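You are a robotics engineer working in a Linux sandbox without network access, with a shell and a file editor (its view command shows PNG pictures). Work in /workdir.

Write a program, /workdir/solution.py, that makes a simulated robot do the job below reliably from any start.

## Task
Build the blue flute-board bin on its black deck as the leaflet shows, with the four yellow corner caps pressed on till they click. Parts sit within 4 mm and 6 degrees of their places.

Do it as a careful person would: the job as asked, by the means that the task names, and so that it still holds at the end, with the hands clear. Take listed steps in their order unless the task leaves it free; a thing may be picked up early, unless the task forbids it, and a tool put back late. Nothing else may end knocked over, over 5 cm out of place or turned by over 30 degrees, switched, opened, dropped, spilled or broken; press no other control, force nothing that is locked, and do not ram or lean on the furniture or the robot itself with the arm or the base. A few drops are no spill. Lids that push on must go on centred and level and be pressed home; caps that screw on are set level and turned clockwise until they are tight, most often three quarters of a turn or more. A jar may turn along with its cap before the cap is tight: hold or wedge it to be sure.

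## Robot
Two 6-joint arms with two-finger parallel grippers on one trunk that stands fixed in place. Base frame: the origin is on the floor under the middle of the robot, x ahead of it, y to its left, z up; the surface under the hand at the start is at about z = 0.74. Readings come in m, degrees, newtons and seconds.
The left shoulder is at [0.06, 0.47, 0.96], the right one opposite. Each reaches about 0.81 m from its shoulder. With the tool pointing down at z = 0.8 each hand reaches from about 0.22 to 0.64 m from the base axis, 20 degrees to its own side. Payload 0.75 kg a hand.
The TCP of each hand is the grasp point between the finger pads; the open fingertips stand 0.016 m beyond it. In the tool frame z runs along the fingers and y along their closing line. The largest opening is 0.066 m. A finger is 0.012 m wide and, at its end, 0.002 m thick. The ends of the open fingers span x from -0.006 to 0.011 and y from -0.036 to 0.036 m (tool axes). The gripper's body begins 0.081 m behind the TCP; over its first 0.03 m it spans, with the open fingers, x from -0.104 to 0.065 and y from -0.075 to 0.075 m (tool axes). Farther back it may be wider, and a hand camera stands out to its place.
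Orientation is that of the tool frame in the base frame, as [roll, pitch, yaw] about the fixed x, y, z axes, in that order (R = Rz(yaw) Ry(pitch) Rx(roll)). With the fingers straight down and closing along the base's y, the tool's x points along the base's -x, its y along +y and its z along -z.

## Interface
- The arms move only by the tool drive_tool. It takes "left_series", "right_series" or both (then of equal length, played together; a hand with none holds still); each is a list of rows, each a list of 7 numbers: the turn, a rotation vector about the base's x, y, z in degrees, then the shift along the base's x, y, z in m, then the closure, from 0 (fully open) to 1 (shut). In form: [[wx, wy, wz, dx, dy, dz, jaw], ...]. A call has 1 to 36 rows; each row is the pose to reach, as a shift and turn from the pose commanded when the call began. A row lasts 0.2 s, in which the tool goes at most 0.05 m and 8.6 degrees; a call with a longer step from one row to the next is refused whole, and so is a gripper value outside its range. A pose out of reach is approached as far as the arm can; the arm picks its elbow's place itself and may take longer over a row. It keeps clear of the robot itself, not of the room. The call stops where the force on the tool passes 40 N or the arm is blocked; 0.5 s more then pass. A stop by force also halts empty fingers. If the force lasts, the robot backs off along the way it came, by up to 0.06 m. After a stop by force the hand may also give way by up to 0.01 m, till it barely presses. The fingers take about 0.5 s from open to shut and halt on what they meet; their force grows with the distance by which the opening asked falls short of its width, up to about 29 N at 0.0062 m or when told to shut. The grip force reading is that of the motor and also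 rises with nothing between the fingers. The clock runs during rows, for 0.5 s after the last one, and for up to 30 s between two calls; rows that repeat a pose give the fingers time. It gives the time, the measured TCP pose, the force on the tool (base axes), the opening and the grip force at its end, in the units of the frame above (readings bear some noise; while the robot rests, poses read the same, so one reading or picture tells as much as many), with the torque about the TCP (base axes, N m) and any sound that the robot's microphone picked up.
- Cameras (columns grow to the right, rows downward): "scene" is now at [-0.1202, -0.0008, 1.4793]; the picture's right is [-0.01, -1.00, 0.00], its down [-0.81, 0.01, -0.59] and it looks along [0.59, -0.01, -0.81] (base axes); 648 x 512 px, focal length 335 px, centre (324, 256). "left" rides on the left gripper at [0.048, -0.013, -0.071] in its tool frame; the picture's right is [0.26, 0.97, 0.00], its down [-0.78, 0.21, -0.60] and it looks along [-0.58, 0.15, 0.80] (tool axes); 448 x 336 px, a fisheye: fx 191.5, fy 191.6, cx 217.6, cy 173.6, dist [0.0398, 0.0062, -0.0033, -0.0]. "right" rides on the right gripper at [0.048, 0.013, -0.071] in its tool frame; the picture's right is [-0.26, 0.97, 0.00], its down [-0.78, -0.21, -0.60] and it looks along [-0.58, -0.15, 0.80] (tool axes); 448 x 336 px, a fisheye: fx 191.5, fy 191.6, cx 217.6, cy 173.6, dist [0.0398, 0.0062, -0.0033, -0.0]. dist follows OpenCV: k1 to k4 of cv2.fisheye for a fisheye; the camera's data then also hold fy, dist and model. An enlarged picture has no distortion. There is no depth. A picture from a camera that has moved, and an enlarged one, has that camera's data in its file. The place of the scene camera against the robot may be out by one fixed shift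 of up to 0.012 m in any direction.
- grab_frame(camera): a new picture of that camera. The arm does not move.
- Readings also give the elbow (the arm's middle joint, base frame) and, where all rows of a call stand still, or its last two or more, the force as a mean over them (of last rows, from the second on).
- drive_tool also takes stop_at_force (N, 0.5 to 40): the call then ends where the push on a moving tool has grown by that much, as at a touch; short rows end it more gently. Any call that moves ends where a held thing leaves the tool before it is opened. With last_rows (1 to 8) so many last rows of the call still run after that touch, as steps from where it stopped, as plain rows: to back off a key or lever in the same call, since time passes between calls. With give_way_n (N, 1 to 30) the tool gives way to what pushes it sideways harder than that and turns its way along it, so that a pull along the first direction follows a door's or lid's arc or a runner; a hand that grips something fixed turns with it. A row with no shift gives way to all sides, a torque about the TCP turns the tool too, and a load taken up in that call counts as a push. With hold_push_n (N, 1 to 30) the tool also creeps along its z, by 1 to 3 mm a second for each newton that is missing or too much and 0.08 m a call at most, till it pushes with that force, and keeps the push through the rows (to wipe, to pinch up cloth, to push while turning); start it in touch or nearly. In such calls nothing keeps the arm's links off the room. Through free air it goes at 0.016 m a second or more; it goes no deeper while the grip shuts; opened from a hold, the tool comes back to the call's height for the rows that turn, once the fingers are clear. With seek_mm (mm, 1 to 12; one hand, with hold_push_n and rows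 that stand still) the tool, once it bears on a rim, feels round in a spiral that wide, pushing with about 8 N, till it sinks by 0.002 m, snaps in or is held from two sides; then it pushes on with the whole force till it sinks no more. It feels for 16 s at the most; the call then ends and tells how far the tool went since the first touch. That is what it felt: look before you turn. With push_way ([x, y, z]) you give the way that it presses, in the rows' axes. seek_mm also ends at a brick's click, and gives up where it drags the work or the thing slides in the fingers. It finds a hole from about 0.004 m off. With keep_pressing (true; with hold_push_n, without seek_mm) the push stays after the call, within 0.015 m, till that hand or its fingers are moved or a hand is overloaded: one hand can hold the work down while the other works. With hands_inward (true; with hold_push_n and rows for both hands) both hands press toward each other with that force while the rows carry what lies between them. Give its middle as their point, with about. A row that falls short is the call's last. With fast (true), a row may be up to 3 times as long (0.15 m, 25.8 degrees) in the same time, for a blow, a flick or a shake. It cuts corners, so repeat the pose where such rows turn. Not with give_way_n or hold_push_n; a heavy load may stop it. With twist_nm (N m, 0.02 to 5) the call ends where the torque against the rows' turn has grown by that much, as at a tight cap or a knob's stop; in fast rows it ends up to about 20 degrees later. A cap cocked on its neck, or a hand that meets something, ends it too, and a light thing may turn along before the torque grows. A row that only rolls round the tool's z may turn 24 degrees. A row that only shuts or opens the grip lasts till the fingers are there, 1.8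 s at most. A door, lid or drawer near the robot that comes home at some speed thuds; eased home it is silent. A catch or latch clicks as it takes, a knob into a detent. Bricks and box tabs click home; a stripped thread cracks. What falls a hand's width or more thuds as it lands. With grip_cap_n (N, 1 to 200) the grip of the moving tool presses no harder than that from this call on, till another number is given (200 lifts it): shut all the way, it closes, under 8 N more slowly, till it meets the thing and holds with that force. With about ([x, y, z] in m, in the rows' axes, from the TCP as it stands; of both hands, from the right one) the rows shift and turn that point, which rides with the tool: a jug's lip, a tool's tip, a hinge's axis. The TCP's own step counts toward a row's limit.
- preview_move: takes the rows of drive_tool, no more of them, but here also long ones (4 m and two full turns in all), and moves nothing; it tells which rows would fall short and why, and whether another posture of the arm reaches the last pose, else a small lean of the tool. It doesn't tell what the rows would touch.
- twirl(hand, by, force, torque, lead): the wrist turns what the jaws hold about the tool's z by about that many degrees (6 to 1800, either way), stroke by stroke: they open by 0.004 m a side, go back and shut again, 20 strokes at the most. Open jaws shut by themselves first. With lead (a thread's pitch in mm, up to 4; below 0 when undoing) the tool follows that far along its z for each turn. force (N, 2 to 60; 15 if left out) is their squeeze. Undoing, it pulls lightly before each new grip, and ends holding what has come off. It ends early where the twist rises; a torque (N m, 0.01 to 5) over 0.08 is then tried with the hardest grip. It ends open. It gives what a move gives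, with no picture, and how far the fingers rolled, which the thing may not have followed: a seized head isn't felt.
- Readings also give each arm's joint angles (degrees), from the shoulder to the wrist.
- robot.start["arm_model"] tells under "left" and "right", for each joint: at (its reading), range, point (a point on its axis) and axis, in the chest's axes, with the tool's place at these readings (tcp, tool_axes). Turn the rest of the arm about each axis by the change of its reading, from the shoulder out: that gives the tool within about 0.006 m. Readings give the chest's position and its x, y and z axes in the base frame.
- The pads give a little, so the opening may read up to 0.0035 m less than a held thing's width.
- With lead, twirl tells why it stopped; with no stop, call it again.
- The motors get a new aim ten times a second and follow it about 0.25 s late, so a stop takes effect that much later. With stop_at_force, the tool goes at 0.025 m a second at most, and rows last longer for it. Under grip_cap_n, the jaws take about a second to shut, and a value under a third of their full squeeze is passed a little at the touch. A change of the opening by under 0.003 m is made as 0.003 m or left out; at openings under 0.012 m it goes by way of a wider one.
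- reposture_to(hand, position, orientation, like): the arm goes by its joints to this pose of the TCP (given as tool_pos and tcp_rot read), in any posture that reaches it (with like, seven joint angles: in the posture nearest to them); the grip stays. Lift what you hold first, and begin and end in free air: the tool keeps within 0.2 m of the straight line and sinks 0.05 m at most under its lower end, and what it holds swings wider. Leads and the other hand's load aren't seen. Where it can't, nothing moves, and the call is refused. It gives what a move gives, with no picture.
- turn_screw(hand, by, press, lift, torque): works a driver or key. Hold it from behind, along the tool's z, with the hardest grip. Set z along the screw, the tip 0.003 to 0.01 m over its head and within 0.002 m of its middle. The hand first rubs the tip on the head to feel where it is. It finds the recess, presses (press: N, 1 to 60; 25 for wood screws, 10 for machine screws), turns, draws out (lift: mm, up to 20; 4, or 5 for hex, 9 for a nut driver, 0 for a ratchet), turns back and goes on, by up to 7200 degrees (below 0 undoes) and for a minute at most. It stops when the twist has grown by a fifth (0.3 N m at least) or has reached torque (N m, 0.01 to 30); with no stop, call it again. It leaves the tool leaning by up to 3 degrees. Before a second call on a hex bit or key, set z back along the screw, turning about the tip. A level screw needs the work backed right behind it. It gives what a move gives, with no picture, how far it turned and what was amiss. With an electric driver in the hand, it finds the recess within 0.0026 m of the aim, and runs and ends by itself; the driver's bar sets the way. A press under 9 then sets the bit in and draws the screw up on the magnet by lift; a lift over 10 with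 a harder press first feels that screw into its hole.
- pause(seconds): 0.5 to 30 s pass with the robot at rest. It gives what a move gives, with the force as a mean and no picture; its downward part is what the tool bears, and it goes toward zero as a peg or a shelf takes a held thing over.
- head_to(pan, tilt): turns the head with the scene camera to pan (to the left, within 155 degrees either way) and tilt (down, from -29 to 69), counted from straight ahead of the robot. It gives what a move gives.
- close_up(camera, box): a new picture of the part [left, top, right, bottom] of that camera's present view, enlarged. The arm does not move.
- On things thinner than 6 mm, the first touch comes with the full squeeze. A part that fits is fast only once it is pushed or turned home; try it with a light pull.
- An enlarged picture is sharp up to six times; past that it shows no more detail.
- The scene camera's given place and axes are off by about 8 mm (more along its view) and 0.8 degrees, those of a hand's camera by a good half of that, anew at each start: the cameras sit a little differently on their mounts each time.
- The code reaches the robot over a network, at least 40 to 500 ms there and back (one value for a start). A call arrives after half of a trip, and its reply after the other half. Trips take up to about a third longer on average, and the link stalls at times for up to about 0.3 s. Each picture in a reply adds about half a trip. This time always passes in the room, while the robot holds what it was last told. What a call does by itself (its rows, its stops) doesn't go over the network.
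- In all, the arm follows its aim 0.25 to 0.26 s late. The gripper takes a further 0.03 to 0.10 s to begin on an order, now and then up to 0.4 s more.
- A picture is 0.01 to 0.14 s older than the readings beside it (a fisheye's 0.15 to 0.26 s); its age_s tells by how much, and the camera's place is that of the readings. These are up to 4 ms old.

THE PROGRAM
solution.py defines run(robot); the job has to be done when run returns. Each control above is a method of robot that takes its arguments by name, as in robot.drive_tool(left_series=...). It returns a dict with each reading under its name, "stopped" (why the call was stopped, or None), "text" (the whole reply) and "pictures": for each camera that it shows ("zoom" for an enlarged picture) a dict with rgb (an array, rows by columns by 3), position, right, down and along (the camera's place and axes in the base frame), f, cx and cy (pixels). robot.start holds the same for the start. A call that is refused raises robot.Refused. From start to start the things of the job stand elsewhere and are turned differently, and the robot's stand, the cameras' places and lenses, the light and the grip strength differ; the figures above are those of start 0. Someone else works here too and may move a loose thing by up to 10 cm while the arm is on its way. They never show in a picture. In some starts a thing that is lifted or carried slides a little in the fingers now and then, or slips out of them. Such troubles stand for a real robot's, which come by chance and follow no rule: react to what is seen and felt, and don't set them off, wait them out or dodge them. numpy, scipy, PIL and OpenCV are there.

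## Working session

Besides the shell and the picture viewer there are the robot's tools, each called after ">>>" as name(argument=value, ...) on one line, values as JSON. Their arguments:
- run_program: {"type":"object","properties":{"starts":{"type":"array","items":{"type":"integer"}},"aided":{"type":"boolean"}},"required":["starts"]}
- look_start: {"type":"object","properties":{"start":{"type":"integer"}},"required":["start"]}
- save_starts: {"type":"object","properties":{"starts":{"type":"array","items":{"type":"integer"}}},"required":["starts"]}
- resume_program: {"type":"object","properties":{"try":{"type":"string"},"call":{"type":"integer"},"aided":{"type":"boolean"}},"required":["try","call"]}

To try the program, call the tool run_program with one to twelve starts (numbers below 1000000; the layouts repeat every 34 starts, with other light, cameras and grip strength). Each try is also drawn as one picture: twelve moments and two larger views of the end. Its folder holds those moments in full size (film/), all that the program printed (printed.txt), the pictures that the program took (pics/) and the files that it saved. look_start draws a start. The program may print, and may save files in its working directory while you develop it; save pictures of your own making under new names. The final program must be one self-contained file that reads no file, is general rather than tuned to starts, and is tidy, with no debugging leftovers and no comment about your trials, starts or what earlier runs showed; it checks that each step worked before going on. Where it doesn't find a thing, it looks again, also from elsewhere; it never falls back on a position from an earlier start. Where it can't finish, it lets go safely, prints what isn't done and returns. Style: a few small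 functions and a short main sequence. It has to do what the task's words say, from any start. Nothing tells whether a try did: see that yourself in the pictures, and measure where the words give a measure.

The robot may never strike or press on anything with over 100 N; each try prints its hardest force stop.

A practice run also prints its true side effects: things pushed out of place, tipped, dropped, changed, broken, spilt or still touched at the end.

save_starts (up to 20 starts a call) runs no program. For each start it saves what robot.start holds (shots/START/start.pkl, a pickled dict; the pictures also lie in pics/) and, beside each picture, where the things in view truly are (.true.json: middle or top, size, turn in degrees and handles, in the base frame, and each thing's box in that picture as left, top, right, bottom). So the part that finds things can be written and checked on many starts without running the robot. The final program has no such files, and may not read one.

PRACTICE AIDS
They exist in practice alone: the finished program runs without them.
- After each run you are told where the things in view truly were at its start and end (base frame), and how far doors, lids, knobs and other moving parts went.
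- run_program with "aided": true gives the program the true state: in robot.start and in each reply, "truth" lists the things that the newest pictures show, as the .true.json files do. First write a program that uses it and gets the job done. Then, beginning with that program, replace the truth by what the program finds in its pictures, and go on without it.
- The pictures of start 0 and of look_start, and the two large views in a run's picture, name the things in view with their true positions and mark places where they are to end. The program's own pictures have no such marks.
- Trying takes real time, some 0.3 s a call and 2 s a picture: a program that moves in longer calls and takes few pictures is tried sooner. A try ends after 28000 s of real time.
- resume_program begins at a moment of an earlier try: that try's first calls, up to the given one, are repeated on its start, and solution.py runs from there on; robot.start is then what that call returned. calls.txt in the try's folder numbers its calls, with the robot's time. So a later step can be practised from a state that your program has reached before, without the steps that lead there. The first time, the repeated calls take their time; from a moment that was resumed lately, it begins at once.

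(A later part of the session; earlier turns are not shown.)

```bash
cd /workdir && cat src/a_geometry.py src/b_vision.py src/c_arms.py
```

```text
"""Builds the flute-board bin. Lengths are in millimetres and angles in degrees throughout."""
import itertools
from collections import namedtuple

import cv2
import numpy as np
from scipy.ndimage import maximum_filter1d
from scipy.sparse import csr_matrix
from scipy.sparse.csgraph import dijkstra
from scipy.spatial import ConvexHull, cKDTree
from scipy.spatial.transform import Rotation

inv, norm = np.linalg.inv, np.linalg.norm
TABLE = 740.0


class Trouble(Exception):
    """A step has not worked."""


# ---------------------------------------------------------------- poses

def stack(*values):
    return np.stack(np.broadcast_arrays(*values), -1).astype(float)


def pose(place=(0, 0, 0), turn=(0, 0, 0)):
    """A 4x4 pose from a place and a rotation vector, or an array of them from arrays."""
    place, turn = np.broadcast_arrays(place, np.radians(turn))
    T = np.zeros((*place.shape[:-1], 4, 4))
    T[..., :3, :3] = Rotation.from_rotvec(turn.reshape(-1, 3).copy()).as_matrix().reshape(*turn.shape, 3)
    T[..., :3, 3], T[..., 3, 3] = place, 1
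    return T


def shift(x=0.0, y=0.0, z=0.0):
    return pose(stack(x, y, z))


def spin(x=0.0, y=0.0, z=0.0):
    return pose(turn=stack(x, y, z))


def apply(T, points):
    return np.asarray(points, float) @ T[:3, :3].T + T[:3, 3]


def unit(vectors):
    return vectors / (norm(vectors, axis=-1, keepdims=True) + 1e-12)


def turn_between(A, B):
    """The rotation vector, in the base's axes, that takes pose A to pose B."""
    return Rotation.from_matrix(B[:3, :3] @ A[:3, :3].T).as_rotvec(degrees=True)


def heading(vector):
    return np.degrees(np.arctan2(vector[..., 1], vector[..., 0]))


def arccos(value):
    return np.degrees(np.arccos(np.clip(value, -1, 1)))


def placed(T, place):
    """The pose T, moved to another place."""
    T = T.copy()
    T[..., :3, 3] = place
    return T


def raised(T, height):
    return shift(z=max(0, height - T[2, 3])) @ T


def on_table(x, y, yaw):
    return pose(stack(x, y, TABLE), stack(0, 0, yaw))


# ---------------------------------------------------------------- shapes

def box(x, y, z):
    return np.array(list(itertools.product(x, y, z)), float)


def lathe(profile, sides=20):
    angles = np.arange(sides) * 2 * np.pi / sides
    return np.array([[r * np.cos(a), r * np.sin(a), z] for r, z in profile for a in angles])


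class Shape:
    """A union of convex pieces: `coloured` ones, `plain` ones that show only edges, and `bulk` that only hides things."""

    def __init__(self, coloured=(), plain=(), bulk=(), step=1.5):
        hulls = [ConvexHull(p) for p in [*coloured, *plain, *bulk]]
        self.planes = [np.unique(h.equations.round(6), axis=0) for h in hulls]
        self.pieces, self.coloured = [h.points for h in hulls], coloured
        self.corners = np.vstack(self.pieces)
        self.middle = (self.corners.min(0) + self.corners.max(0)) / 2
        self.radius = norm(self.corners - self.middle, axis=1).max()
        rows = np.array([[*row, k] for k in range(len(hulls) - len(bulk)) for row in self.edge_samples(hulls[k], step)])
        rows = rows.reshape(-1, 14)
        for k, planes in enumerate(self.planes):
            for a, b in ((6, 9), (9, 6)):
                beside = rows[:, :3] + 0.2 * rows[:, a:a + 3] - 0.1 * rows[:, b:b + 3]
                rows = rows[((beside @ planes[:, :3].T + planes[:, 3]).max(1) > 0) | (rows[:, 13] == k)]
        self.points, self.tangents, self.face1, self.face2 = (rows[:, k:k + 3] for k in (0, 3, 6, 9))
        self.spacing, self.has_colour = rows[:, 12], rows[:, 13] < len(coloured)

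    @staticmethod
    def edge_samples(hull, step):
        normals = hull.equations[:, :3]
        for i, j in np.ndindex(hull.neighbors.shape):
            other = hull.neighbors[i, j]
            if other > i and normals[i] @ normals[other] < 0.9999:
                a, b = hull.points[np.delete(hull.simplices[i], j)]
                count = max(1, round(norm(b - a) / step))
                for t in (np.arange(count) + 0.5) / count:
                    yield [*(a + (b - a) * t), *unit(b - a), *normals[i], *normals[other], norm(b - a) / count]

    def hides(self, eye, points):
        """Which of the points the shape hides from the eye."""
        rays = points - eye
        length = norm(rays, axis=1)
        along = np.clip(rays @ (self.middle - eye) / length ** 2, 0, 1)
        near = np.flatnonzero(norm(eye + rays * along[:, None] - self.middle, axis=1) < self.radius)
        hidden = np.zeros(len(points), bool)
        for planes in self.planes if len(near) else ():
            slope = planes[:, :3] @ rays[near].T + 1e-9
            cut = -(planes[:, :3] @ eye + planes[:, 3] + 0.05)[:, None] / slope
            enter, leave = np.where(slope < 0, cut, 0).max(0), np.where(slope > 0, cut, 1).min(0)
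            hidden[near] |= enter < np.minimum(leave, 1 - 0.3 / length[near])
        return hidden

    def skin(self, step):
        """Points spread over the faces."""
        points = box(*(np.linspace(a, b, int((b - a) / step) + 2) for a, b in zip(self.corners.min(0), self.corners.max(0))))
        depth = np.min([(points @ planes[:, :3].T + planes[:, 3]).max(1) for planes in self.planes], 0)
        return np.vstack([self.corners, points[(depth < 0.5) & (depth > -step)]])


def deck_shape():
    pieces = [box((-114.5, 114.5), (-84.5, 84.5), (0, 5.3))]
    for s in (1, -1):
        pieces += [box((-89.9, 89.9), (66.15 * s, 73.85 * s), (0, 27.5)),
                   box((96.15 * s, 103.85 * s), (-59.9, 59.9), (0, 27.5))]
    for sx, sy, s in itertools.product((1, -1), repeat=3):
        rim = ((-14.5, 14.5), (10.1 * s, 14.5 * s))
        pieces += [box(*sides, (0, 28)) + [100 * sx, 70 * sy, 0] for sides in (rim, rim[::-1])]
    clips = [box((3.6 * sx, 5.2 * sx), (39.4 * sy, 66.2 * sy), (0, 26)) for sx in (1, -1) for sy in (1, -1)]
    return Shape(pieces + clips)


def post_shape():
    """The grooves face +x and +y."""
    shaft = (22, 112)
    return Shape([box((-10, 4.7), (-10, 4.7), shaft), box((-10, 10), (-10, -2.35), shaft),
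                  box((-10, -2.35), (-10, 10), shaft), box((2.35, 10), (2.35, 10), shaft),
                  box((-9.75, 9.75), (-9.75, 9.75), (0, 22)), lathe([(3.9, 112), (3.9, 118), (2.8, 121)])], step=1)


def wall_shape(length, height):
    end = length / 2
    return Shape([np.vstack([box((-end, end), (-2, 2), (3, height)), box((3 - end, end - 3), (-2, 2), (0,))])])


def channel_shape():
    """Its sides mirror what is round it."""
    return Shape([box((-89, 89), (-6, 6), (15, 16))], [box((-89, 89), (-6, 6), (0, 15))])


def rack_shape():
    ribs = [box((-60, 60), (y + 3 * s, y + 12 * s), (0, 23)) for y in range(-100, 101, 50) for s in (1, -1)]
    return Shape([box((-60, 60), (-117, 117), (0, 8))], bulk=ribs)


def finger_shape(side):
    tip = np.vstack([box((-2.4, 7.4), (0.1, 1.8), (16.2,)), box((-19.1, 16.6), (4.75, 22.3), (-30,))])
    root = np.vstack([box((-19.5, 18), (4.5, 23), (-29,)), box((-27, 29), (4, 28), (-40, -54))])
    slide = box((-27, 22), (4, 28), (-54, -70))
    return Shape([tip * [1, side, 1]], bulk=[root * [1, side, 1], slide * [1, side, 1]], step=1)


FINGERS = [finger_shape(1), finger_shape(-1)]
GRIPPER = Shape(bulk=[box((-40, 28), (-78, 78), (-97, -68)), box((-45, 30), (-30, 30), (-215, -97)),
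                      box((-128, -45), (-25, 25), (-136, -90))])
HAND_CAMERA = Shape(bulk=[box((-12, 12), (-12, 12), (-22, 0))])
PLATFORM = Shape(bulk=[box((-300, 160), (-620, 620), (810, 850))])
LINK = Shape(bulk=[box((-38, 38), (-38, 38), (-25, 325))])


class Body:
    """Something with a pose, which may ride on another body."""

    def __init__(self, name, shape=None, colour=None, local=None, parent=None):
        self.name, self.shape, self.colour, self.parent = name, shape, colour, parent
        self.local = np.eye(4) if local is None else local

    @property
    def T(self):
        return self.parent.T @ self.local if self.parent else self.local

    def ride_on(self, parent):
        self.local = inv(parent.T) @ self.T if parent else self.T
        self.parent = parent

    def rides_on(self, other):
        return self is other or (self.parent is not None and self.parent.rides_on(other))



# ---------------------------------------------------------------- fitting shapes to pictures

ALIKE = ('black', 'grey', 'finger'), ('blue',), ('yellow',), ('brown',)
TABLE_COLOUR = np.array([180.0, 148.0, 104.0])


def ramp(value, zero, one):
    return np.clip((value - zero) / (one - zero), 0, 1)


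def colour_masks(rgb):
    """How much each pixel of a picture, balanced on the table's colour, looks like each colour, from 0 to 1."""
    red, green, blue = cv2.split(cv2.GaussianBlur(rgb.astype(np.float32), (0, 0), 1) + 6)
    warmth, redness = np.log(red / blue), np.log(red / green)
    neutral, wood = ramp(warmth, 0.4, 0.25) * ramp(warmth, -0.5, -0.3), ramp(warmth, 0.35, 0.47) * ramp(warmth, 1.15, 0.95)
    dark_wood = ramp(redness, 0.21, 0.27) * ramp(green, 110, 90)
    return {'black': neutral * ramp(green, 130, 100), 'grey': neutral * ramp(green, 45, 65),
            'blue': ramp(warmth, -0.2, -0.5), 'yellow': ramp(warmth, 0.95, 1.3), 'finger': ramp(cv2.max(red, blue), 76, 51),
            'brown': wood * dark_wood, 'table': wood * (1 - dark_wood) * ramp(green, 55, 75) * ramp(redness, 0.34, 0.28)}


class Camera(Body):
    def __init__(self, name, first, parent=None):
        axes = np.array([first['right'], first['down'], first['along']]).T
        super().__init__(name, local=pose(first['position'] * 1000, Rotation.from_matrix(axes).as_rotvec(degrees=True)))
        self.ride_on(parent)
        self.first = Picture(self, first)
        pixels = self.first.project(box(range(300, 640, 10), range(-500, 500, 10), (TABLE,)))
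        colours = sample(self.first.rgb, pixels[None, self.first.shows(pixels)])[0].astype(float) + 6
        warm = colours[colours[:, 0] > 1.25 * colours[:, 2]]
        self.gains = TABLE_COLOUR / np.median(warm if len(warm) > 50 else [TABLE_COLOUR], axis=0)


class Picture:
    def __init__(self, camera, data):
        self.camera, self.rgb, self.dist = camera, data['rgb'], data.get('dist')
        self.focal = np.array([data['f'], data.get('fy', data['f'])])
        self.centre = np.array([data['cx'], data['cy']]) - 0.5
        self.size = np.array(self.rgb.shape[1::-1])
        self.tones = cv2.GaussianBlur(10 * np.sqrt(self.rgb.astype(np.float32) + 4), (0, 0), 0.7)
        self.masks = {}

    def project(self, points):
        q = apply(inv(self.camera.T), points)
        if self.dist is None:
            return q[..., :2] / np.maximum(q[..., 2:], 1) * self.focal + self.centre
        angle = np.arctan2(norm(q[..., :2], axis=-1, keepdims=True), q[..., 2:])
        return unit(q[..., :2]) * angle * np.polyval([*self.dist[::-1], 1], angle ** 2) * self.focal + self.centre

    def shows(self, pixels):
        inside = ((pixels > 4) & (pixels < self.size - 5)).all(-1)
        return inside if self.dist is None else inside & (norm(pixels - self.centre, axis=-1) < 0.47 * self.size[0])

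    def mask(self, colour):
        self.masks = self.masks or colour_masks(self.rgb * self.camera.gains)
        return self.masks[colour]


def sample(image, pixels, how=cv2.INTER_LINEAR):
    pixels = pixels.astype(np.float32)
    return cv2.remap(image, pixels[..., 0], pixels[..., 1], how, borderMode=cv2.BORDER_REPLICATE)


def hidden_by(bodies, eye, points):
    hidden = np.zeros(len(points), bool)
    for body in bodies:
        back = inv(body.T)
        hidden[~hidden] = body.shape.hides(apply(back, eye), apply(back, points[~hidden]))
    return hidden


class Edges:
    """The edge samples of some bodies that a picture should show; with `outline`, only those against another colour."""

    def __init__(self, picture, bodies, solids, outline=False):
        self.picture, self.bodies = picture, bodies
        eye = picture.camera.T[:3, 3]
        rows = [self.facing(body, eye, outline) for body in bodies]
        owner = np.concatenate([np.full(len(r), k) for k, r in enumerate(rows)])
        points, tangents, outward = np.concatenate(rows).transpose(1, 0, 2)
        keep = ~hidden_by(solids, eye, points)
        for alike in ALIKE if outline else ():
            mine = keep & np.array([body.colour in alike for body in bodies])[owner]
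            behind = eye + 4 * (points[mine] + 2 * outward[mine] - eye)
            keep[mine] = ~hidden_by([s for s in solids if s.colour in alike], eye, behind)
        self.owner, self.points, self.pixels = owner[keep], points[keep], picture.project(points[keep])
        self.along = unit(self.drift(tangents[keep]))
        self.normals = self.along[:, ::-1] * [1, -1]
        scale = (self.drift(outward[keep]) * self.normals).sum(1)
        self.normals, self.scale = self.normals * np.sign(scale)[:, None], abs(scale)

    def facing(self, body, eye, outline):
        """Places, directions and outward normals of the samples on the body's near side, some pixels apart."""
        shape, T = body.shape, body.T
        sight = apply(inv(T), eye) - shape.points
        front1, front2 = (sight * shape.face1).sum(1) > 0, (sight * shape.face2).sum(1) > 0
        crease = front1 & ((shape.face1 * shape.face2).sum(1) < 0.9)
        pixels = self.picture.project(apply(T, shape.points))
        spacing = norm(self.picture.project(apply(T, shape.points + shape.tangents)) - pixels, axis=1) * shape.spacing
        sparse = np.arange(len(pixels)) * 0.618034 % 1 < spacing / 5
        outward = unit(np.cross(sight, shape.tangents))
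        outward *= np.sign((outward * (shape.face1 + shape.face2)).sum(1))[:, None]
        rows = np.stack([apply(T, shape.points), shape.tangents @ T[:3, :3].T, outward @ T[:3, :3].T], 1)
        wanted = (front1 ^ front2) & shape.has_colour if outline else (front1 ^ front2) | crease
        return rows[wanted & sparse & self.picture.shows(pixels)]

    def drift(self, directions):
        """Pixels moved for each millimetre."""
        return (self.picture.project(self.points + 0.01 * directions) - self.pixels) * 100

    def across(self, offsets):
        return self.pixels[:, None] + self.normals[:, None] * offsets[..., None]

    def colouring(self, spots):
        values = np.zeros(spots.shape[:2])
        for k in np.unique(self.owner):
            values[self.owner == k] = sample(self.picture.mask(self.bodies[k].colour), spots[self.owner == k])
        return values

    def colour_ends(self, reach):
        """Pixel offsets, up to `reach` millimetres away, at which each body's colour ends, and how clearly."""
        offsets = np.clip(reach * self.scale / 24, 0.5, 4)[:, None] * np.arange(-28, 29)
        total = np.cumsum(self.colouring(self.across(offsets)), 1)
        drop = (2 * total[:, 4:-4] - total[:, :-8] - total[:, 8:]) / 4
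        found, strength = peaks(drop, (offsets[:, 4:-4] + offsets[:, 5:-3]) / 2)
        return found, ramp(strength, 0.2, 0.6)

    def contrasts(self, reach):
< truncated lines 340-345 >
...)
        return found, ramp(strength, 1.5, 6) * (0.5 + 0.5 * self.colouring(self.across(found - 2)))

    def slopes(self, free):
        """How the samples move across their edges with the six pose numbers of each free body."""
        slope = np.stack([(self.drift(axis) * self.normals).sum(1) for axis in np.eye(3)], 1)
        columns = []
        for body in free:
            T = body.T
            sign = np.array([b.rides_on(body) for b in self.bodies], float) - self.picture.camera.rides_on(body)
            push = slope * sign[self.owner, None]
            columns += [push @ T[:3, :3], np.radians(np.cross(self.points - T[:3, 3], push)) @ T[:3, :3]]
        return np.hstack(columns)


def peaks(values, offsets):
    """The offsets and heights of the four best peaks in each row."""
    crest = values * (values >= maximum_filter1d(values, 7))
    best = np.argsort(-crest[:, 1:-1] * (1.3 - abs(np.linspace(-1, 1, values.shape[1] - 2))))[:, :4] + 1
    before, top, after = (np.take_along_axis(values, best + k, 1) for k in (-1, 0, 1))
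    fraction = np.clip((before - after) / np.minimum(before - 2 * top + after, -1e-6) / 2, -0.5, 0.5)
    return offsets[:, :1] + (best + fraction) * np.diff(offsets[:, :2]), np.take_along_axis(crest, best, 1)


def best_match(slopes, found, strength, blurs, now, starts):
    """Robust least squares from several starts, in units of the doubts; the best result and each sample's match."""
    x = starts
    for blur in blurs:
        misses = found - ((x - now) @ slopes.T)[..., None]
        match = strength / (1 + (misses / blur[..., None]) ** 2) ** 2
        pick = match.argmax(2)[..., None]
        miss, match = (np.take_along_axis(a, pick, 2)[..., 0] for a in (misses, match))
        best = (match.sum(1) / 4 - (x ** 2).sum(1) / 2).argmax()
        weighted = slopes.T * (match / blur ** 2 / 4)[:, None]
        x = x + np.linalg.solve(weighted @ slopes + np.eye(len(now)), weighted @ miss[..., None] - x[..., None])[..., 0]
    looseness = np.linalg.cholesky(inv(weighted[best] @ slopes / 30 + np.eye(len(now))))
    return x[best], (abs(miss[best]) < 0.8) & (match[best] > 0.08), looseness


def fit(pictures, bodies, free, solids, reach=0):
    """Moves the free bodies till the edges of `bodies` lie on those in the pictures.

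    `free` gives each one's doubt as six numbers (three shifts, three turns, in its own axes). With a `reach`,
    colours that far off are sought first. Returns for each body how many of its edge samples match, of how many.
    """
    first, doubts = [body.local for body in free], np.concatenate(list(free.values())).astype(float)
    x, hits, owner, random = np.zeros(len(doubts)), np.zeros(0), np.zeros(0), np.random.default_rng(0)
    looseness = np.eye(len(x)) / 2
    by_colour = [(True, reach * part, 12) for part in (1, 0.6, 0.3) if reach]
    for outline, span, count in by_colour + [(False, 9, 16), (False, 9, 24), (False, 3, 12), (False, 0, 1)]:
        views = [edges for edges in (Edges(p, bodies, solids, outline) for p in pictures) if len(edges.owner)]
        if not views:
            continue
        columns = [(e.slopes(free) * doubts, e.scale, e.owner, *(e.colour_ends(span) if outline else e.contrasts(span)))
                   for e in views]
        slopes, scale, owner, found, strength = (np.concatenate(column) for column in zip(*columns))
        widths = span * scale * np.linspace(1 if outline else 0.15, 1, count)[:, None]
        blurs = [np.hypot(part * widths, 2 if outline else 0.8) for part in (0.6, 0.4, 0.25, 0.12, 0.06, 0, 0)]
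        starts = x + random.normal(size=(count, len(x))) @ looseness.T * np.linspace(0, 1.5, count)[:, None]
        x, hits, looseness = best_match(slopes, found, strength, blurs[:5] if outline else blurs, x, starts)
        for body, local, change in zip(free, first, (x * doubts).reshape(-1, 6)):
            body.local = local @ pose(change[:3], change[3:])
    return {body: (hits[owner == k].sum(), (owner == k).sum()) for k, body in enumerate(bodies)}


def share(matches, *bodies):
    hits, count = np.sum([matches[body] for body in bodies], 0)
    return hits / (count + 10)

# ---------------------------------------------------------------- arms

UPPER_ARM, FOREARM, HAND = 305.8, 300.0, 199.7
SAG = np.array([0, -1.52, -0.38, 0, -0.05, 0])
FRICTION = np.array([0.14, 1.22, 0.32, 0.18, 0.23, 0.18])
STIFFNESS = np.array([5.2, 5.2, 5.2, 2, 2, 2])  # N m for each degree
STRETCH = 601.0  # from shoulder to wrist
OPENING = 66.0


def grip_pose(towards=0.0, lean=0.0):
    """Fingers down with the camera behind them as seen along the heading `towards`, leaning ahead by `lean`."""
    return spin(z=towards) @ spin(y=180 - lean)


class Arm:
    def __init__(self, rig, side):
        self.rig, self.side = rig, side
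        self.shoulder = 1000 * (np.array(rig.reply['chest position']) + rig.reply['arm_model'][side]['point'][1])
        self.error, self.closure = np.eye(4), 0.0
        self.learnt, self.command, self.anchored = np.zeros((2, 6)), None, False
        self.hand = Body(side + ' hand', GRIPPER, 'black')
        self.grip = Body('grip', parent=self.hand)
        self.fingers = [Body('finger', shape, 'finger', parent=self.hand) for shape in FINGERS]
        self.links = [Body('link', LINK, 'black'), Body('link', LINK, 'black')]
        self.update(rig.reply)
        self.camera = Camera(side, rig.reply['pictures'][side], self.hand)
        self.solids = [self.hand, *self.fingers, *self.links, Body('camera', HAND_CAMERA, 'black', parent=self.camera)]

    def update(self, reply):
        turn = Rotation.from_euler('xyz', reply[self.side + '_tcp_rot'], degrees=True).as_rotvec(degrees=True)
        self.reading = pose(1000 * np.array(reply[self.side + '_tool_pos']), turn)
        self.joints = self.inverse(self.reading)
        self.opening = 1000 * reply[self.side + '_opening']
        self.force = np.array(reply[self.side + '_ft_force'])
        self.hand.local = self.corrected(self.reading, self.error)
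        for finger, side in zip(self.fingers, (1, -1)):
            finger.local = shift(y=side * self.opening / 2)
        self.links[0].local, self.links[1].local = self.forward(self.joints)[:2]

    def forward(self, q):
        """Poses of the upper arm, the forearm and the tool."""
        turns = spin(y=q * [0, 1, 1, 0, 1, 0], z=q * [1, 0, 0, 1, 0, 1])
        upper = placed(turns[0] @ turns[1], self.shoulder)
        fore = placed(upper @ turns[2], apply(upper, (0, 0, UPPER_ARM)))
        wrist = placed(fore @ turns[3] @ turns[4] @ turns[5], apply(fore, (0, 0, FOREARM)))
        return upper, fore, placed(wrist, apply(wrist, (0, 0, HAND)))

    def wrist(self, T):
        return T[..., :3, 3] - HAND * T[..., :3, 2] - self.shoulder

    def inverse(self, T):
        wrist = self.wrist(T)
        span = norm(wrist, axis=-1)
        bend = arccos((span ** 2 - UPPER_ARM ** 2 - FOREARM ** 2) / (2 * UPPER_ARM * FOREARM))
        rise = arccos(wrist[..., 2] / span) - arccos((span ** 2 + UPPER_ARM ** 2 - FOREARM ** 2) / (2 * UPPER_ARM * span))
        R = spin(y=-rise - bend) @ spin(z=-heading(wrist)) @ T
        return stack(heading(wrist), rise, bend, heading(R[..., 2]), arccos(R[..., 2, 2]), heading(R[..., 2, :2] * [-1, 1]))

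    def own_axes(self, T):
        return pose(T[..., :3, 3], stack(0, 0, heading(T[..., :3, 3] - self.shoulder)))

    def corrected(self, T, error):
        """Applies an error of the readings, which is kept in axes that turn with the arm."""
        axes = self.own_axes(T)
        return axes @ error @ inv(axes) @ T

    def learn(self):
        """Takes the hand's fitted pose as the truth behind the present reading."""
        axes = self.own_axes(self.reading)
        self.error = inv(axes) @ self.hand.local @ inv(self.reading) @ axes

    def joints_for(self, T):
        """Joint angles that put the hand at T, leaning it where the arm is too short."""
        aim = self.corrected(T, inv(self.error))
        aim = aim @ inv(self.corrected(aim, self.error)) @ T
        out = aim[:3, 3] - self.shoulder
        lean = arccos(aim[:3, 2] @ unit(out)) - arccos((out @ out + HAND ** 2 - STRETCH ** 2) / (2 * HAND * norm(out)))
        return self.inverse(placed(pose(turn=unit(np.cross(aim[:3, 2], out)) * max(lean, 0)) @ aim, aim[:3, 3]))

    def line(self, T, speed):
        """Joint angles, row by row, that take the tool straight to T."""
        start, end = self.joints, self.joints_for(T)
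        steps = [self.forward(q)[2] for q in np.linspace(start, end, 9)]
        a, b = steps[0][:3, 3], steps[-1][:3, 3]
        turn = 8 * max(norm(turn_between(A, B)) for A, B in zip(steps, steps[1:]))
        count = int(max(norm(b - a) / speed, turn / min(6.5, speed / 2))) + 1
        return [self.inverse(placed(self.forward(start + (end - start) * t)[2], a + (b - a) * t))
                for t in np.linspace(0, 1, count + 1)[1:]]

    def trail(self, q, way):
        """By how much each joint stays behind its command as it turns that way."""
        weight = np.ones(6)
        weight[1] = (UPPER_ARM * np.sin(np.radians(q[1])) + FOREARM * np.sin(np.radians(q[1] + q[2]))) / 500
        return (SAG + way * FRICTION) * weight + np.where(way > 0, self.learnt[1], self.learnt[0])

    def play(self, commands, **options):
        """Commands one set of joint angles after the other; tells whether all were played."""
        for first in range(0, len(commands), 30):
            poses = [self.forward(q)[2] for q in commands[first:first + 30]]
            rows = [[*turn_between(self.command, T), *(T - self.command)[:3, 3] / 1000, self.closure] for T in poses]
            reply = self.rig.drive(**{self.side + '_series': rows + rows[-1:]}, fast=not options, **options)
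            self.command = poses[-1]
            if reply['stopped'] or 'out of reach' in reply['text']:
                self.command, self.anchored = self.forward(self.joints + SAG)[2], False
                return False
        return True

    def follow(self, path, free=True, **options):
        """Leads each joint along the path by what it trails; in `free` air it learns how much that is."""
        lead, last, way, commands = self.inverse(self.command) - self.joints, self.joints, np.zeros(6), []
        for q in path:
            moving = abs(q - last) > 0.04
            way, last = np.where(moving, np.sign(q - last), way), np.where(moving, q, last)
            commands.append(q + np.where(way, self.trail(q, way), lead))
        if self.play(commands, **options) and free:
            self.learnt = np.clip(self.learnt + 0.6 * (path[-1] - self.joints) * [way < 0, way > 0], -1, 1)

    def move(self, T, speed=40, **options):
        self.learnt *= self.anchored * np.exp(-norm(T[:3, 3] - self.hand.T[:3, 3]) / 300)
        self.follow(self.line(T, speed), **options)

    def press(self, force):
        """Pushes straight down with that force through the joints' springs, then eases off."""
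        heights = np.array([self.forward(self.joints + step)[2][2, 3] for step in np.eye(7, 6) / 10])
        levers = np.degrees(heights[6] - heights[:6]) / 100
        slack = self.joints + self.trail(self.joints, np.clip(levers * 20, -1, 1))
        self.play([slack + part * force * levers / STIFFNESS for part in (0.2, 0.4, 0.6, 0.8, 1, 1)])
        self.play([self.joints + self.trail(self.joints, np.zeros(6))])

    def anchor(self):
        """Commands the present pose outright, which is needed at the start and after a stop."""
        if not self.anchored:
            self.command, self.anchored = self.forward(self.joints + SAG)[2], True
            angles = Rotation.from_matrix(self.command[:3, :3]).as_euler('xyz', degrees=True)
            self.rig.take(self.rig.robot.reposture_to(
                hand=self.side, position=list(self.command[:3, 3] / 1000), orientation=list(angles)))

    def settle(self, T, within=1.5, tries=4):
        """Moves to T and corrects till the tool is that near it."""
        for _ in range(tries):
            self.move(T, 15)
            if norm(self.hand.T[:3, 3] - T[:3, 3]) < within and norm(turn_between(self.hand.T, T)) < 1:
                break

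    def open_to(self, width, **options):
        self.closure = float(np.clip(1 - width / OPENING, 0, 1))
        return self.rig.drive(**{self.side + '_series': [[0, 0, 0, 0, 0, 0, self.closure]] * 2}, **options)


class Rig:
    """The robot with its cameras, and the things it knows of."""

    def __init__(self, robot):
        self.robot, self.reply, self.things = robot, robot.start, []
        self.floor, self.room, self.clicks = None, None, 0
        self.scene = Camera('scene', robot.start['pictures']['scene'])
        self.arms = self.left, self.right = Arm(self, 'left'), Arm(self, 'right')

    def take(self, reply):
        self.reply, self.clicks = reply, self.clicks + ('click' in reply['text'])
        for arm in self.arms:
            arm.update(reply)
        return reply

    def drive(self, **arguments):
        return self.take(self.robot.drive_tool(**arguments))

    def all(self, kind):
        return [thing for thing in self.things if thing.kind is kind]

    @property
    def deck(self):
        return self.all(DECK)[0]

    def holder(self, thing):
        return next((arm for arm in self.arms if thing.parent is arm.grip), None)

    def on(self, base):
        """The things that ride on the base, after the base itself."""
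        return sorted((thing for thing in self.things if thing.rides_on(base)), key=lambda thing: thing is not base)

    def loose(self):
        return [thing for thing in self.things if thing.kind.holds and not thing.parent]

    def solids(self):
        return [*self.things, *self.left.solids, *self.right.solids]

    def picture(self, camera, points=None, margin=12):
        """A new picture: the whole view, or an enlargement round the points."""
        if points is None:
            return Picture(camera, self.robot.grab_frame(camera=camera.name)['pictures'][camera.name])
        size = camera.first.size
        pixels = np.clip(camera.first.project(points), 0, size)
        shape = size / size[0] if camera is self.scene else np.ones(2)
        half = shape * np.clip(((np.ptp(pixels, axis=0) / 2 + margin) / shape).max(), size[0] / 12, size[1] / 2 - 1)
        middle = np.clip((pixels.min(0) + pixels.max(0)) / 2, half, size - half)
        corners = [int(v) for v in (*(middle - half), *(middle + half))]
        return Picture(camera, self.robot.close_up(camera=camera.name, box=corners)['pictures']['zoom'])

    def fit(self, pictures, bodies, free, reach=0):
        matches = fit(pictures, bodies, free, self.solids(), reach)
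        self.accept({})
        return matches

    def accept(self, poses):
        """Gives the bodies these poses, and learns from the hands' poses how far their readings are out."""
        for body, local in poses.items():
            body.local = local
        for arm in self.arms:
            arm.learn()
```

```bash
cd /workdir && cat src/d_parts.py src/e_maps.py src/f_survey.py
```

```text
# ---------------------------------------------------------------- the parts

def grasps(height, headings, leans, offsets=(0,), aside=0):
    """Poses of the tool on a part, each with what it costs: the first lean and the first offset are best."""
    return [(spin(z=towards) @ shift(offset, aside, height) @ grip_pose(0, lean),
             abs(lean - leans[0]) / 15 + abs(offset - offsets[0]) / 30)
            for towards, lean, offset in itertools.product(headings, leans, offsets)]


def pinches(headings, leans, offsets=(0,)):
    """Grasps of a low part between the very ends of the fingers."""
    return [(shift(z=3 * abs(grasp[2, 0])) @ grasp @ shift(-2.5, 0, -10), cost)
            for grasp, cost in grasps(9, headings, leans, offsets)]


class Kind:
    """A kind of thing. `width` is what the jaws close on, `holds` are for carrying it and `handles` for dragging
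    the deck by it, `gates` are the heights over its seat where it enters something, and `twins` how many of its turns are alike."""

    def __init__(self, name, shape, colour, width=0.0, holds=(), handles=(), gates=(), twins=1, tilts=(0,)):
        self.name, self.shape, self.colour, self.width = name, shape, colour, width
        self.holds, self.handles, self.gates, self.tilts = holds, handles, gates, tilts
        self.twins = spin(z=np.arange(twins) * 360 / twins)
        self.foot = shape.corners[shape.corners[:, 2] < 1]


ALONG, ACROSS, TILTS = (0, 180), (90, 270), (0, 6, -6, 12, -12, 18, -18)
SILLS = [grasp for side in (1, -1) for grasp in grasps(27, ALONG, (10, 30, 45), (-50,), 70 * side)
         + grasps(27, ACROSS, (10, 30, 45), (-25,), 100 * side)]
DECK = Kind('deck', deck_shape(), 'black', 7.7, handles=SILLS, twins=2)
STAND = Kind('stand', Shape([box((-110, 110), (-30, 30), (0, 26.5))]), 'brown')
RACK = Kind('rack', rack_shape(), 'brown')
POST = Kind('post', post_shape(), 'grey', 20, grasps(100, ALONG + ACROSS, (10, 0, 20, 30, 45, 60, 70)),
            grasps(100, ALONG + ACROSS, (10, 40)), gates=[23])
LONG_WALL = Kind('long wall', wall_shape(189, 87), 'blue', 4, grasps(81, ALONG, (10, 0, 20, 30), (0, -20, -40)),
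                 grasps(81, ALONG, (10, 30), (-35,)), gates=[90], twins=2, tilts=TILTS)
SHORT_WALL = Kind('short wall', wall_shape(129, 89.5), 'blue', 4, grasps(84, ALONG, (10, 0, 20, 30), (0, -15)),
                  grasps(84, ALONG, (10, 30), (-10,)), gates=[90], twins=2, tilts=TILTS)
DIVIDER = Kind('divider', SHORT_WALL.shape, 'blue', 4, SHORT_WALL.holds, gates=[110, 22], twins=2, tilts=TILTS)
CHANNEL = Kind('channel', channel_shape(), 'grey', 12,
               pinches(ALONG, (10, 0, 20, 30, 40, -15), (-10, 10, -35)), gates=[17], twins=2, tilts=TILTS)
CAP = Kind('cap', Shape([lathe([(15, 0), (15, 13), (12, 16)], 32)], step=1), 'yellow', 30,
           pinches(range(0, 360, 30), (10, 0, 20, 30, 40, 48, -12, -25)), gates=[9], twins=12)

CORNERS = shift([-100, 100, 100, -100], [-70, -70, 70, 70]) @ spin(z=[0, 90, 180, 270])
STEPS = [(POST, CORNERS @ shift(z=5.9)),
         (LONG_WALL, shift(0, [-70, 70], 28)),
         (SHORT_WALL, shift([-100, 100], 0, 28) @ spin(z=90)),
         (DIVIDER, shift([0], 0, 5.9) @ spin(z=90)),
         (CHANNEL, shift(0, [-70, 70], 101)),
         (CAP, CORNERS @ shift(z=117.9))]
LOADS = {STAND: [(POST, shift(x, 0, 6)) for x in (-82.5, -27.5, 27.5, 82.5)],
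         RACK: list(zip([DIVIDER, SHORT_WALL, SHORT_WALL, LONG_WALL, LONG_WALL], shift(0, range(-100, 101, 50), 8)))}
COUNTS = {RACK: 1, DECK: 1, STAND: 1, CAP: 4, CHANNEL: 2}


class Thing(Body):
    def __init__(self, kind, local=None, parent=None):
        super().__init__(kind.name, kind.shape, kind.colour, local, parent)
        self.kind, self.seat = kind, None


def corners_of(*bodies):
    return np.vstack([apply(body.T, body.shape.corners) for body in bodies])


# ---------------------------------------------------------------- maps of the table

CELL, MAP_CORNER, MAP_SHAPE = 2.0, np.array([60, -700]), (720, 480)  # rows run along y, columns along x


def cells(points):
    return np.int32((points[..., :2] - MAP_CORNER) / CELL + 0.5)


def read(chart, points):
    column, row = np.moveaxis(cells(points), -1, 0)
    return chart[row.clip(0, MAP_SHAPE[0] - 1), column.clip(0, MAP_SHAPE[1] - 1)]


def spread(poses, points):
    """The points as they lie under each of the poses."""
    return points @ np.swapaxes(poses[..., :3, :3], -1, -2) + poses[..., None, :3, 3]


def grown(chart, by):
    size = 2 * int(by / CELL) + 1
    return cv2.dilate(chart.astype(np.float32), cv2.getStructuringElement(cv2.MORPH_ELLIPSE, (size, size)))


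def distances(mask):
    return CELL * cv2.distanceTransform(np.uint8(~mask), cv2.DIST_L2, 5).clip(0, 500)


def relief(things):
    """How high the things stand over each cell, with a margin round them."""
    heights = np.zeros(MAP_SHAPE, np.float32)
    for piece in sorted((apply(t.T, piece) for t in things for piece in t.shape.pieces), key=lambda p: p[:, 2].max()):
        cv2.fillConvexPoly(heights, cv2.convexHull(cells(piece)), piece[:, 2].max() - TABLE)
    return grown(heights, 4)


# ---------------------------------------------------------------- finding things

COLOURS = 'table', 'black', 'grey', 'blue', 'yellow', 'brown'
MAP_POINTS = stack(*np.meshgrid(*(a + CELL * np.arange(n) for a, n in zip(MAP_CORNER, MAP_SHAPE[::-1]))), TABLE)
SCENE_DOUBT, LYING_DOUBT, STORED_DOUBT = (8, 8, 12, 0.8, 0.8, 0.8), (4, 4, 0.3, 0.1, 0.1, 2), (1.5, 1, 0.3, 0.7, 0.7, 2)
FOUND = 0.4


class TopView:
    """The colours in some pictures of one camera, laid out on the map of the table."""

    def __init__(self, pictures):
        self.eye = pictures[0].camera.T[:3, 3]
        rgb, self.unseen = np.zeros((*MAP_SHAPE, 3)), np.ones(MAP_SHAPE, bool)
        for picture in pictures:
            pixels = picture.project(MAP_POINTS)
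            shown = picture.shows(pixels)
            rgb[shown], self.unseen[shown] = sample(picture.rgb, pixels)[shown] * picture.camera.gains, False
        self.masks = colour_masks(rgb)

    def paint(self, bodies, whole=True):
        """Where the bodies appear, each with the number of its colour."""
        labels = np.zeros(MAP_SHAPE, np.uint8)
        for body in sorted(bodies, key=lambda b: (b.parent is not None, -norm(b.T[:3, 3] - self.eye))):
            T, number = body.T, COLOURS.index(body.colour) if body.colour in COLOURS else 1
            for piece in body.shape.pieces if whole else body.shape.coloured:
                rays = apply(T, piece) - self.eye
                spots = self.eye + rays * (TABLE - self.eye[2]) / np.minimum(rays[:, 2:], -10)
                if rays[:, 2].mean() < -20:
                    cv2.fillConvexPoly(labels, cv2.convexHull(cells(spots)), number)
        return labels

    def evidence(self, others):
        """For each colour, what a cell counts inside a thing's outline; for the table's, what it counts round it."""
        unknown = self.unseen | (grown(self.paint(others), 2) > 0)
        inside = [np.where(unknown, 0.25, self.masks[colour]) for colour in COLOURS[1:]]
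        return np.float32([np.where(unknown, -0.15, self.masks['table'] - 1), *inside])

    def match(self, evidence, group, T, reach):
        """The best score of a group, whose first member carries the rest, within reach of T, and where that is."""
        before, group[0].local = group[0].local, T
        labels, group[0].local = self.paint(group, whole=False), before
        outline = cv2.dilate(labels, np.ones((9, 9)))
        x, y, width, height = cv2.boundingRect(outline)
        labels, outline = (a[y:y + height, x:x + width] for a in (labels, outline))
        steps, scores, inside = int(reach / CELL), np.zeros((1, 1), np.float32), np.count_nonzero(labels)
        ring = np.count_nonzero(outline) - inside
        for number in np.unique(labels[outline > 0]):
            weight = 1 / inside if number else np.clip(1 / inside, 0.5 / ring, 1.4 / ring)
            window = cv2.getRectSubPix(evidence[number], (width + 2 * steps, height + 2 * steps),
                                       (x + (width - 1) / 2, y + (height - 1) / 2))
            scores = scores + weight * cv2.matchTemplate(window, np.float32((outline > 0) & (labels == number)), cv2.TM_CCORR)
        _, score, _, where = cv2.minMaxLoc(scores)
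        return score, shift(*(np.array(where) - steps) * CELL * 0.95) @ T

    def search(self, evidence, group, places, reach):
        """The best match of a group at any turn within reach of the places."""
        yaws = np.arange(0, 360 if len(group) > 1 else 360 / len(group[0].kind.twins), 8)
        found = [self.match(evidence, group, on_table(x, y, yaw), reach) for x, y, _ in places for yaw in yaws]
        for step in (3, 1):
            best = sorted(found, key=lambda match: -match[0])[:step]
            found = [self.match(evidence, group, T @ spin(z=k * step), 10 * step) for _, T in best for k in range(-2, 3)]
        return max(found, key=lambda match: match[0], default=(0, None))


def doubts(rig, things):
    return {t: STORED_DOUBT if t.parent else LYING_DOUBT for t in things if t.parent is not rig.deck and not rig.holder(t)}


def follow_moves(rig, view):
    """Finds the things that have been moved."""
    for thing in [thing for thing in rig.things if not thing.parent]:
        group = rig.on(thing)
        evidence = view.evidence([solid for solid in rig.solids() if solid not in group])
        here = view.match(evidence, group, thing.T, 2)[0]
        score, T = view.search(evidence, group, [thing.T[:3, 3]], 130)
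        if score > max(FOUND, here + 0.06):
            thing.local = T


def missing(rig):
    return [kind for kind, count in COUNTS.items() for _ in range(count - len(rig.all(kind)))]


def find_missing(rig, view, kinds=COUNTS):
    """Adds what the view shows of the things that are not known."""
    for kind in kinds:
        while kind in missing(rig):
            first, evidence = Thing(kind), view.evidence(rig.solids())
            group = [first, *(Thing(part, place, first) for part, place in LOADS.get(kind, ()))]
            reach = 90 if kind in LOADS else 310
            places = box(np.arange(170 + reach, 790, 2 * reach), np.arange(reach - 620, 700, 2 * reach), (0,))
            likely = read(distances(evidence[COLOURS.index(kind.colour)] > 0.8), places) < 1.5 * reach
            score, first.local = view.search(evidence, group, places[likely], reach)
            if score < FOUND:
                break
            rig.things += group


def chart_room(rig, view):
    """Maps the free top of the table. The robot's platform hides it in front; what does so at the back rises steeply."""
    top = np.uint8((view.masks['table'] > 0.3) | (grown(view.paint(rig.things), 8) > 0))
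    top = cv2.morphologyEx(cv2.morphologyEx(top, cv2.MORPH_CLOSE, np.ones((7, 7))), cv2.MORPH_OPEN, np.ones((21, 21)))
    labels = cv2.connectedComponents(top)[1]
    rig.floor = labels == read(labels, rig.deck.T[:3, 3])
    front = MAP_POINTS[0, int(np.median(rig.floor[200:-200].argmax(1))), 0]
    platform = Body('platform', PLATFORM, local=shift(np.clip(0.85 * (front - 209), -25, 25)))
    rig.room = np.maximum(3 * distances(rig.floor | (MAP_POINTS[..., 0] < 620)), relief([platform]))


def groove_darkness(rig, picture, T):
    """How much darker than its flanks a groove on the +x side of a post at T would be; a little if it is hidden."""
    marks = np.vstack([box((7, 8.5), (-1, 0, 1), (112.1,)), box((10.1,), (0,), range(60, 110, 10))])
    rows = np.stack([apply(T, marks + [0, y, 0]) for y in (0, 5.5, -5.5)])
    seen = ~hidden_by(rig.solids(), picture.camera.T[:3, 3], rows.reshape(-1, 3)).reshape(3, -1).any(0)
    groove, *flanks = sample(picture.tones, picture.project(rows)).mean(2)
    return np.mean([*(1 - groove / np.minimum(*flanks))[seen], 0.08])


def orient_posts(rig, posts):
    """Turns each post's model so that its grooves lie on the two darkest sides."""
    picture = rig.picture(rig.scene, corners_of(*posts), 4)
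    for _ in range(2):
        rig.fit([picture], posts, doubts(rig, posts))
        for post in posts:
            turns = spin(z=[0, 90, 180, 270])
            darkness = np.array([groove_darkness(rig, picture, post.T @ turn) for turn in turns])
            post.local = post.local @ turns[np.argmax(darkness + np.roll(darkness, -1))]


def place_scene_camera(rig, pictures):
    """Corrects the scene camera's pose by the large things, whose sizes are known, and maps the table."""
    find_missing(rig, TopView(pictures), (RACK, DECK, STAND))
    if len(rig.things) < 12:
        raise Trouble('the deck, the stand or the rack is not to be seen')
    for reach in (10, 0):
        rig.fit(pictures, rig.things, {rig.scene: SCENE_DOUBT, **doubts(rig, rig.things)}, reach)
    view = TopView(pictures)
    find_missing(rig, view)
    chart_room(rig, view)


def survey(rig):
    """Brings all that is known of the table up to date from the scene camera."""
    pictures = [rig.picture(rig.scene, box((200, 800), (y - 210, y + 210), (TABLE,)), 0) for y in (-400, 0, 400)]
    if rig.floor is None:
        place_scene_camera(rig, pictures)
    view = TopView(pictures)
    follow_moves(rig, view)
    find_missing(rig, view)
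    lying = [thing for thing in rig.things if not rig.holder(thing)]
    rig.fit(pictures, lying, doubts(rig, lying), 6)
    posts = [post for post in rig.all(POST) if post.parent in rig.all(STAND)]
    if posts:
        orient_posts(rig, posts)
```

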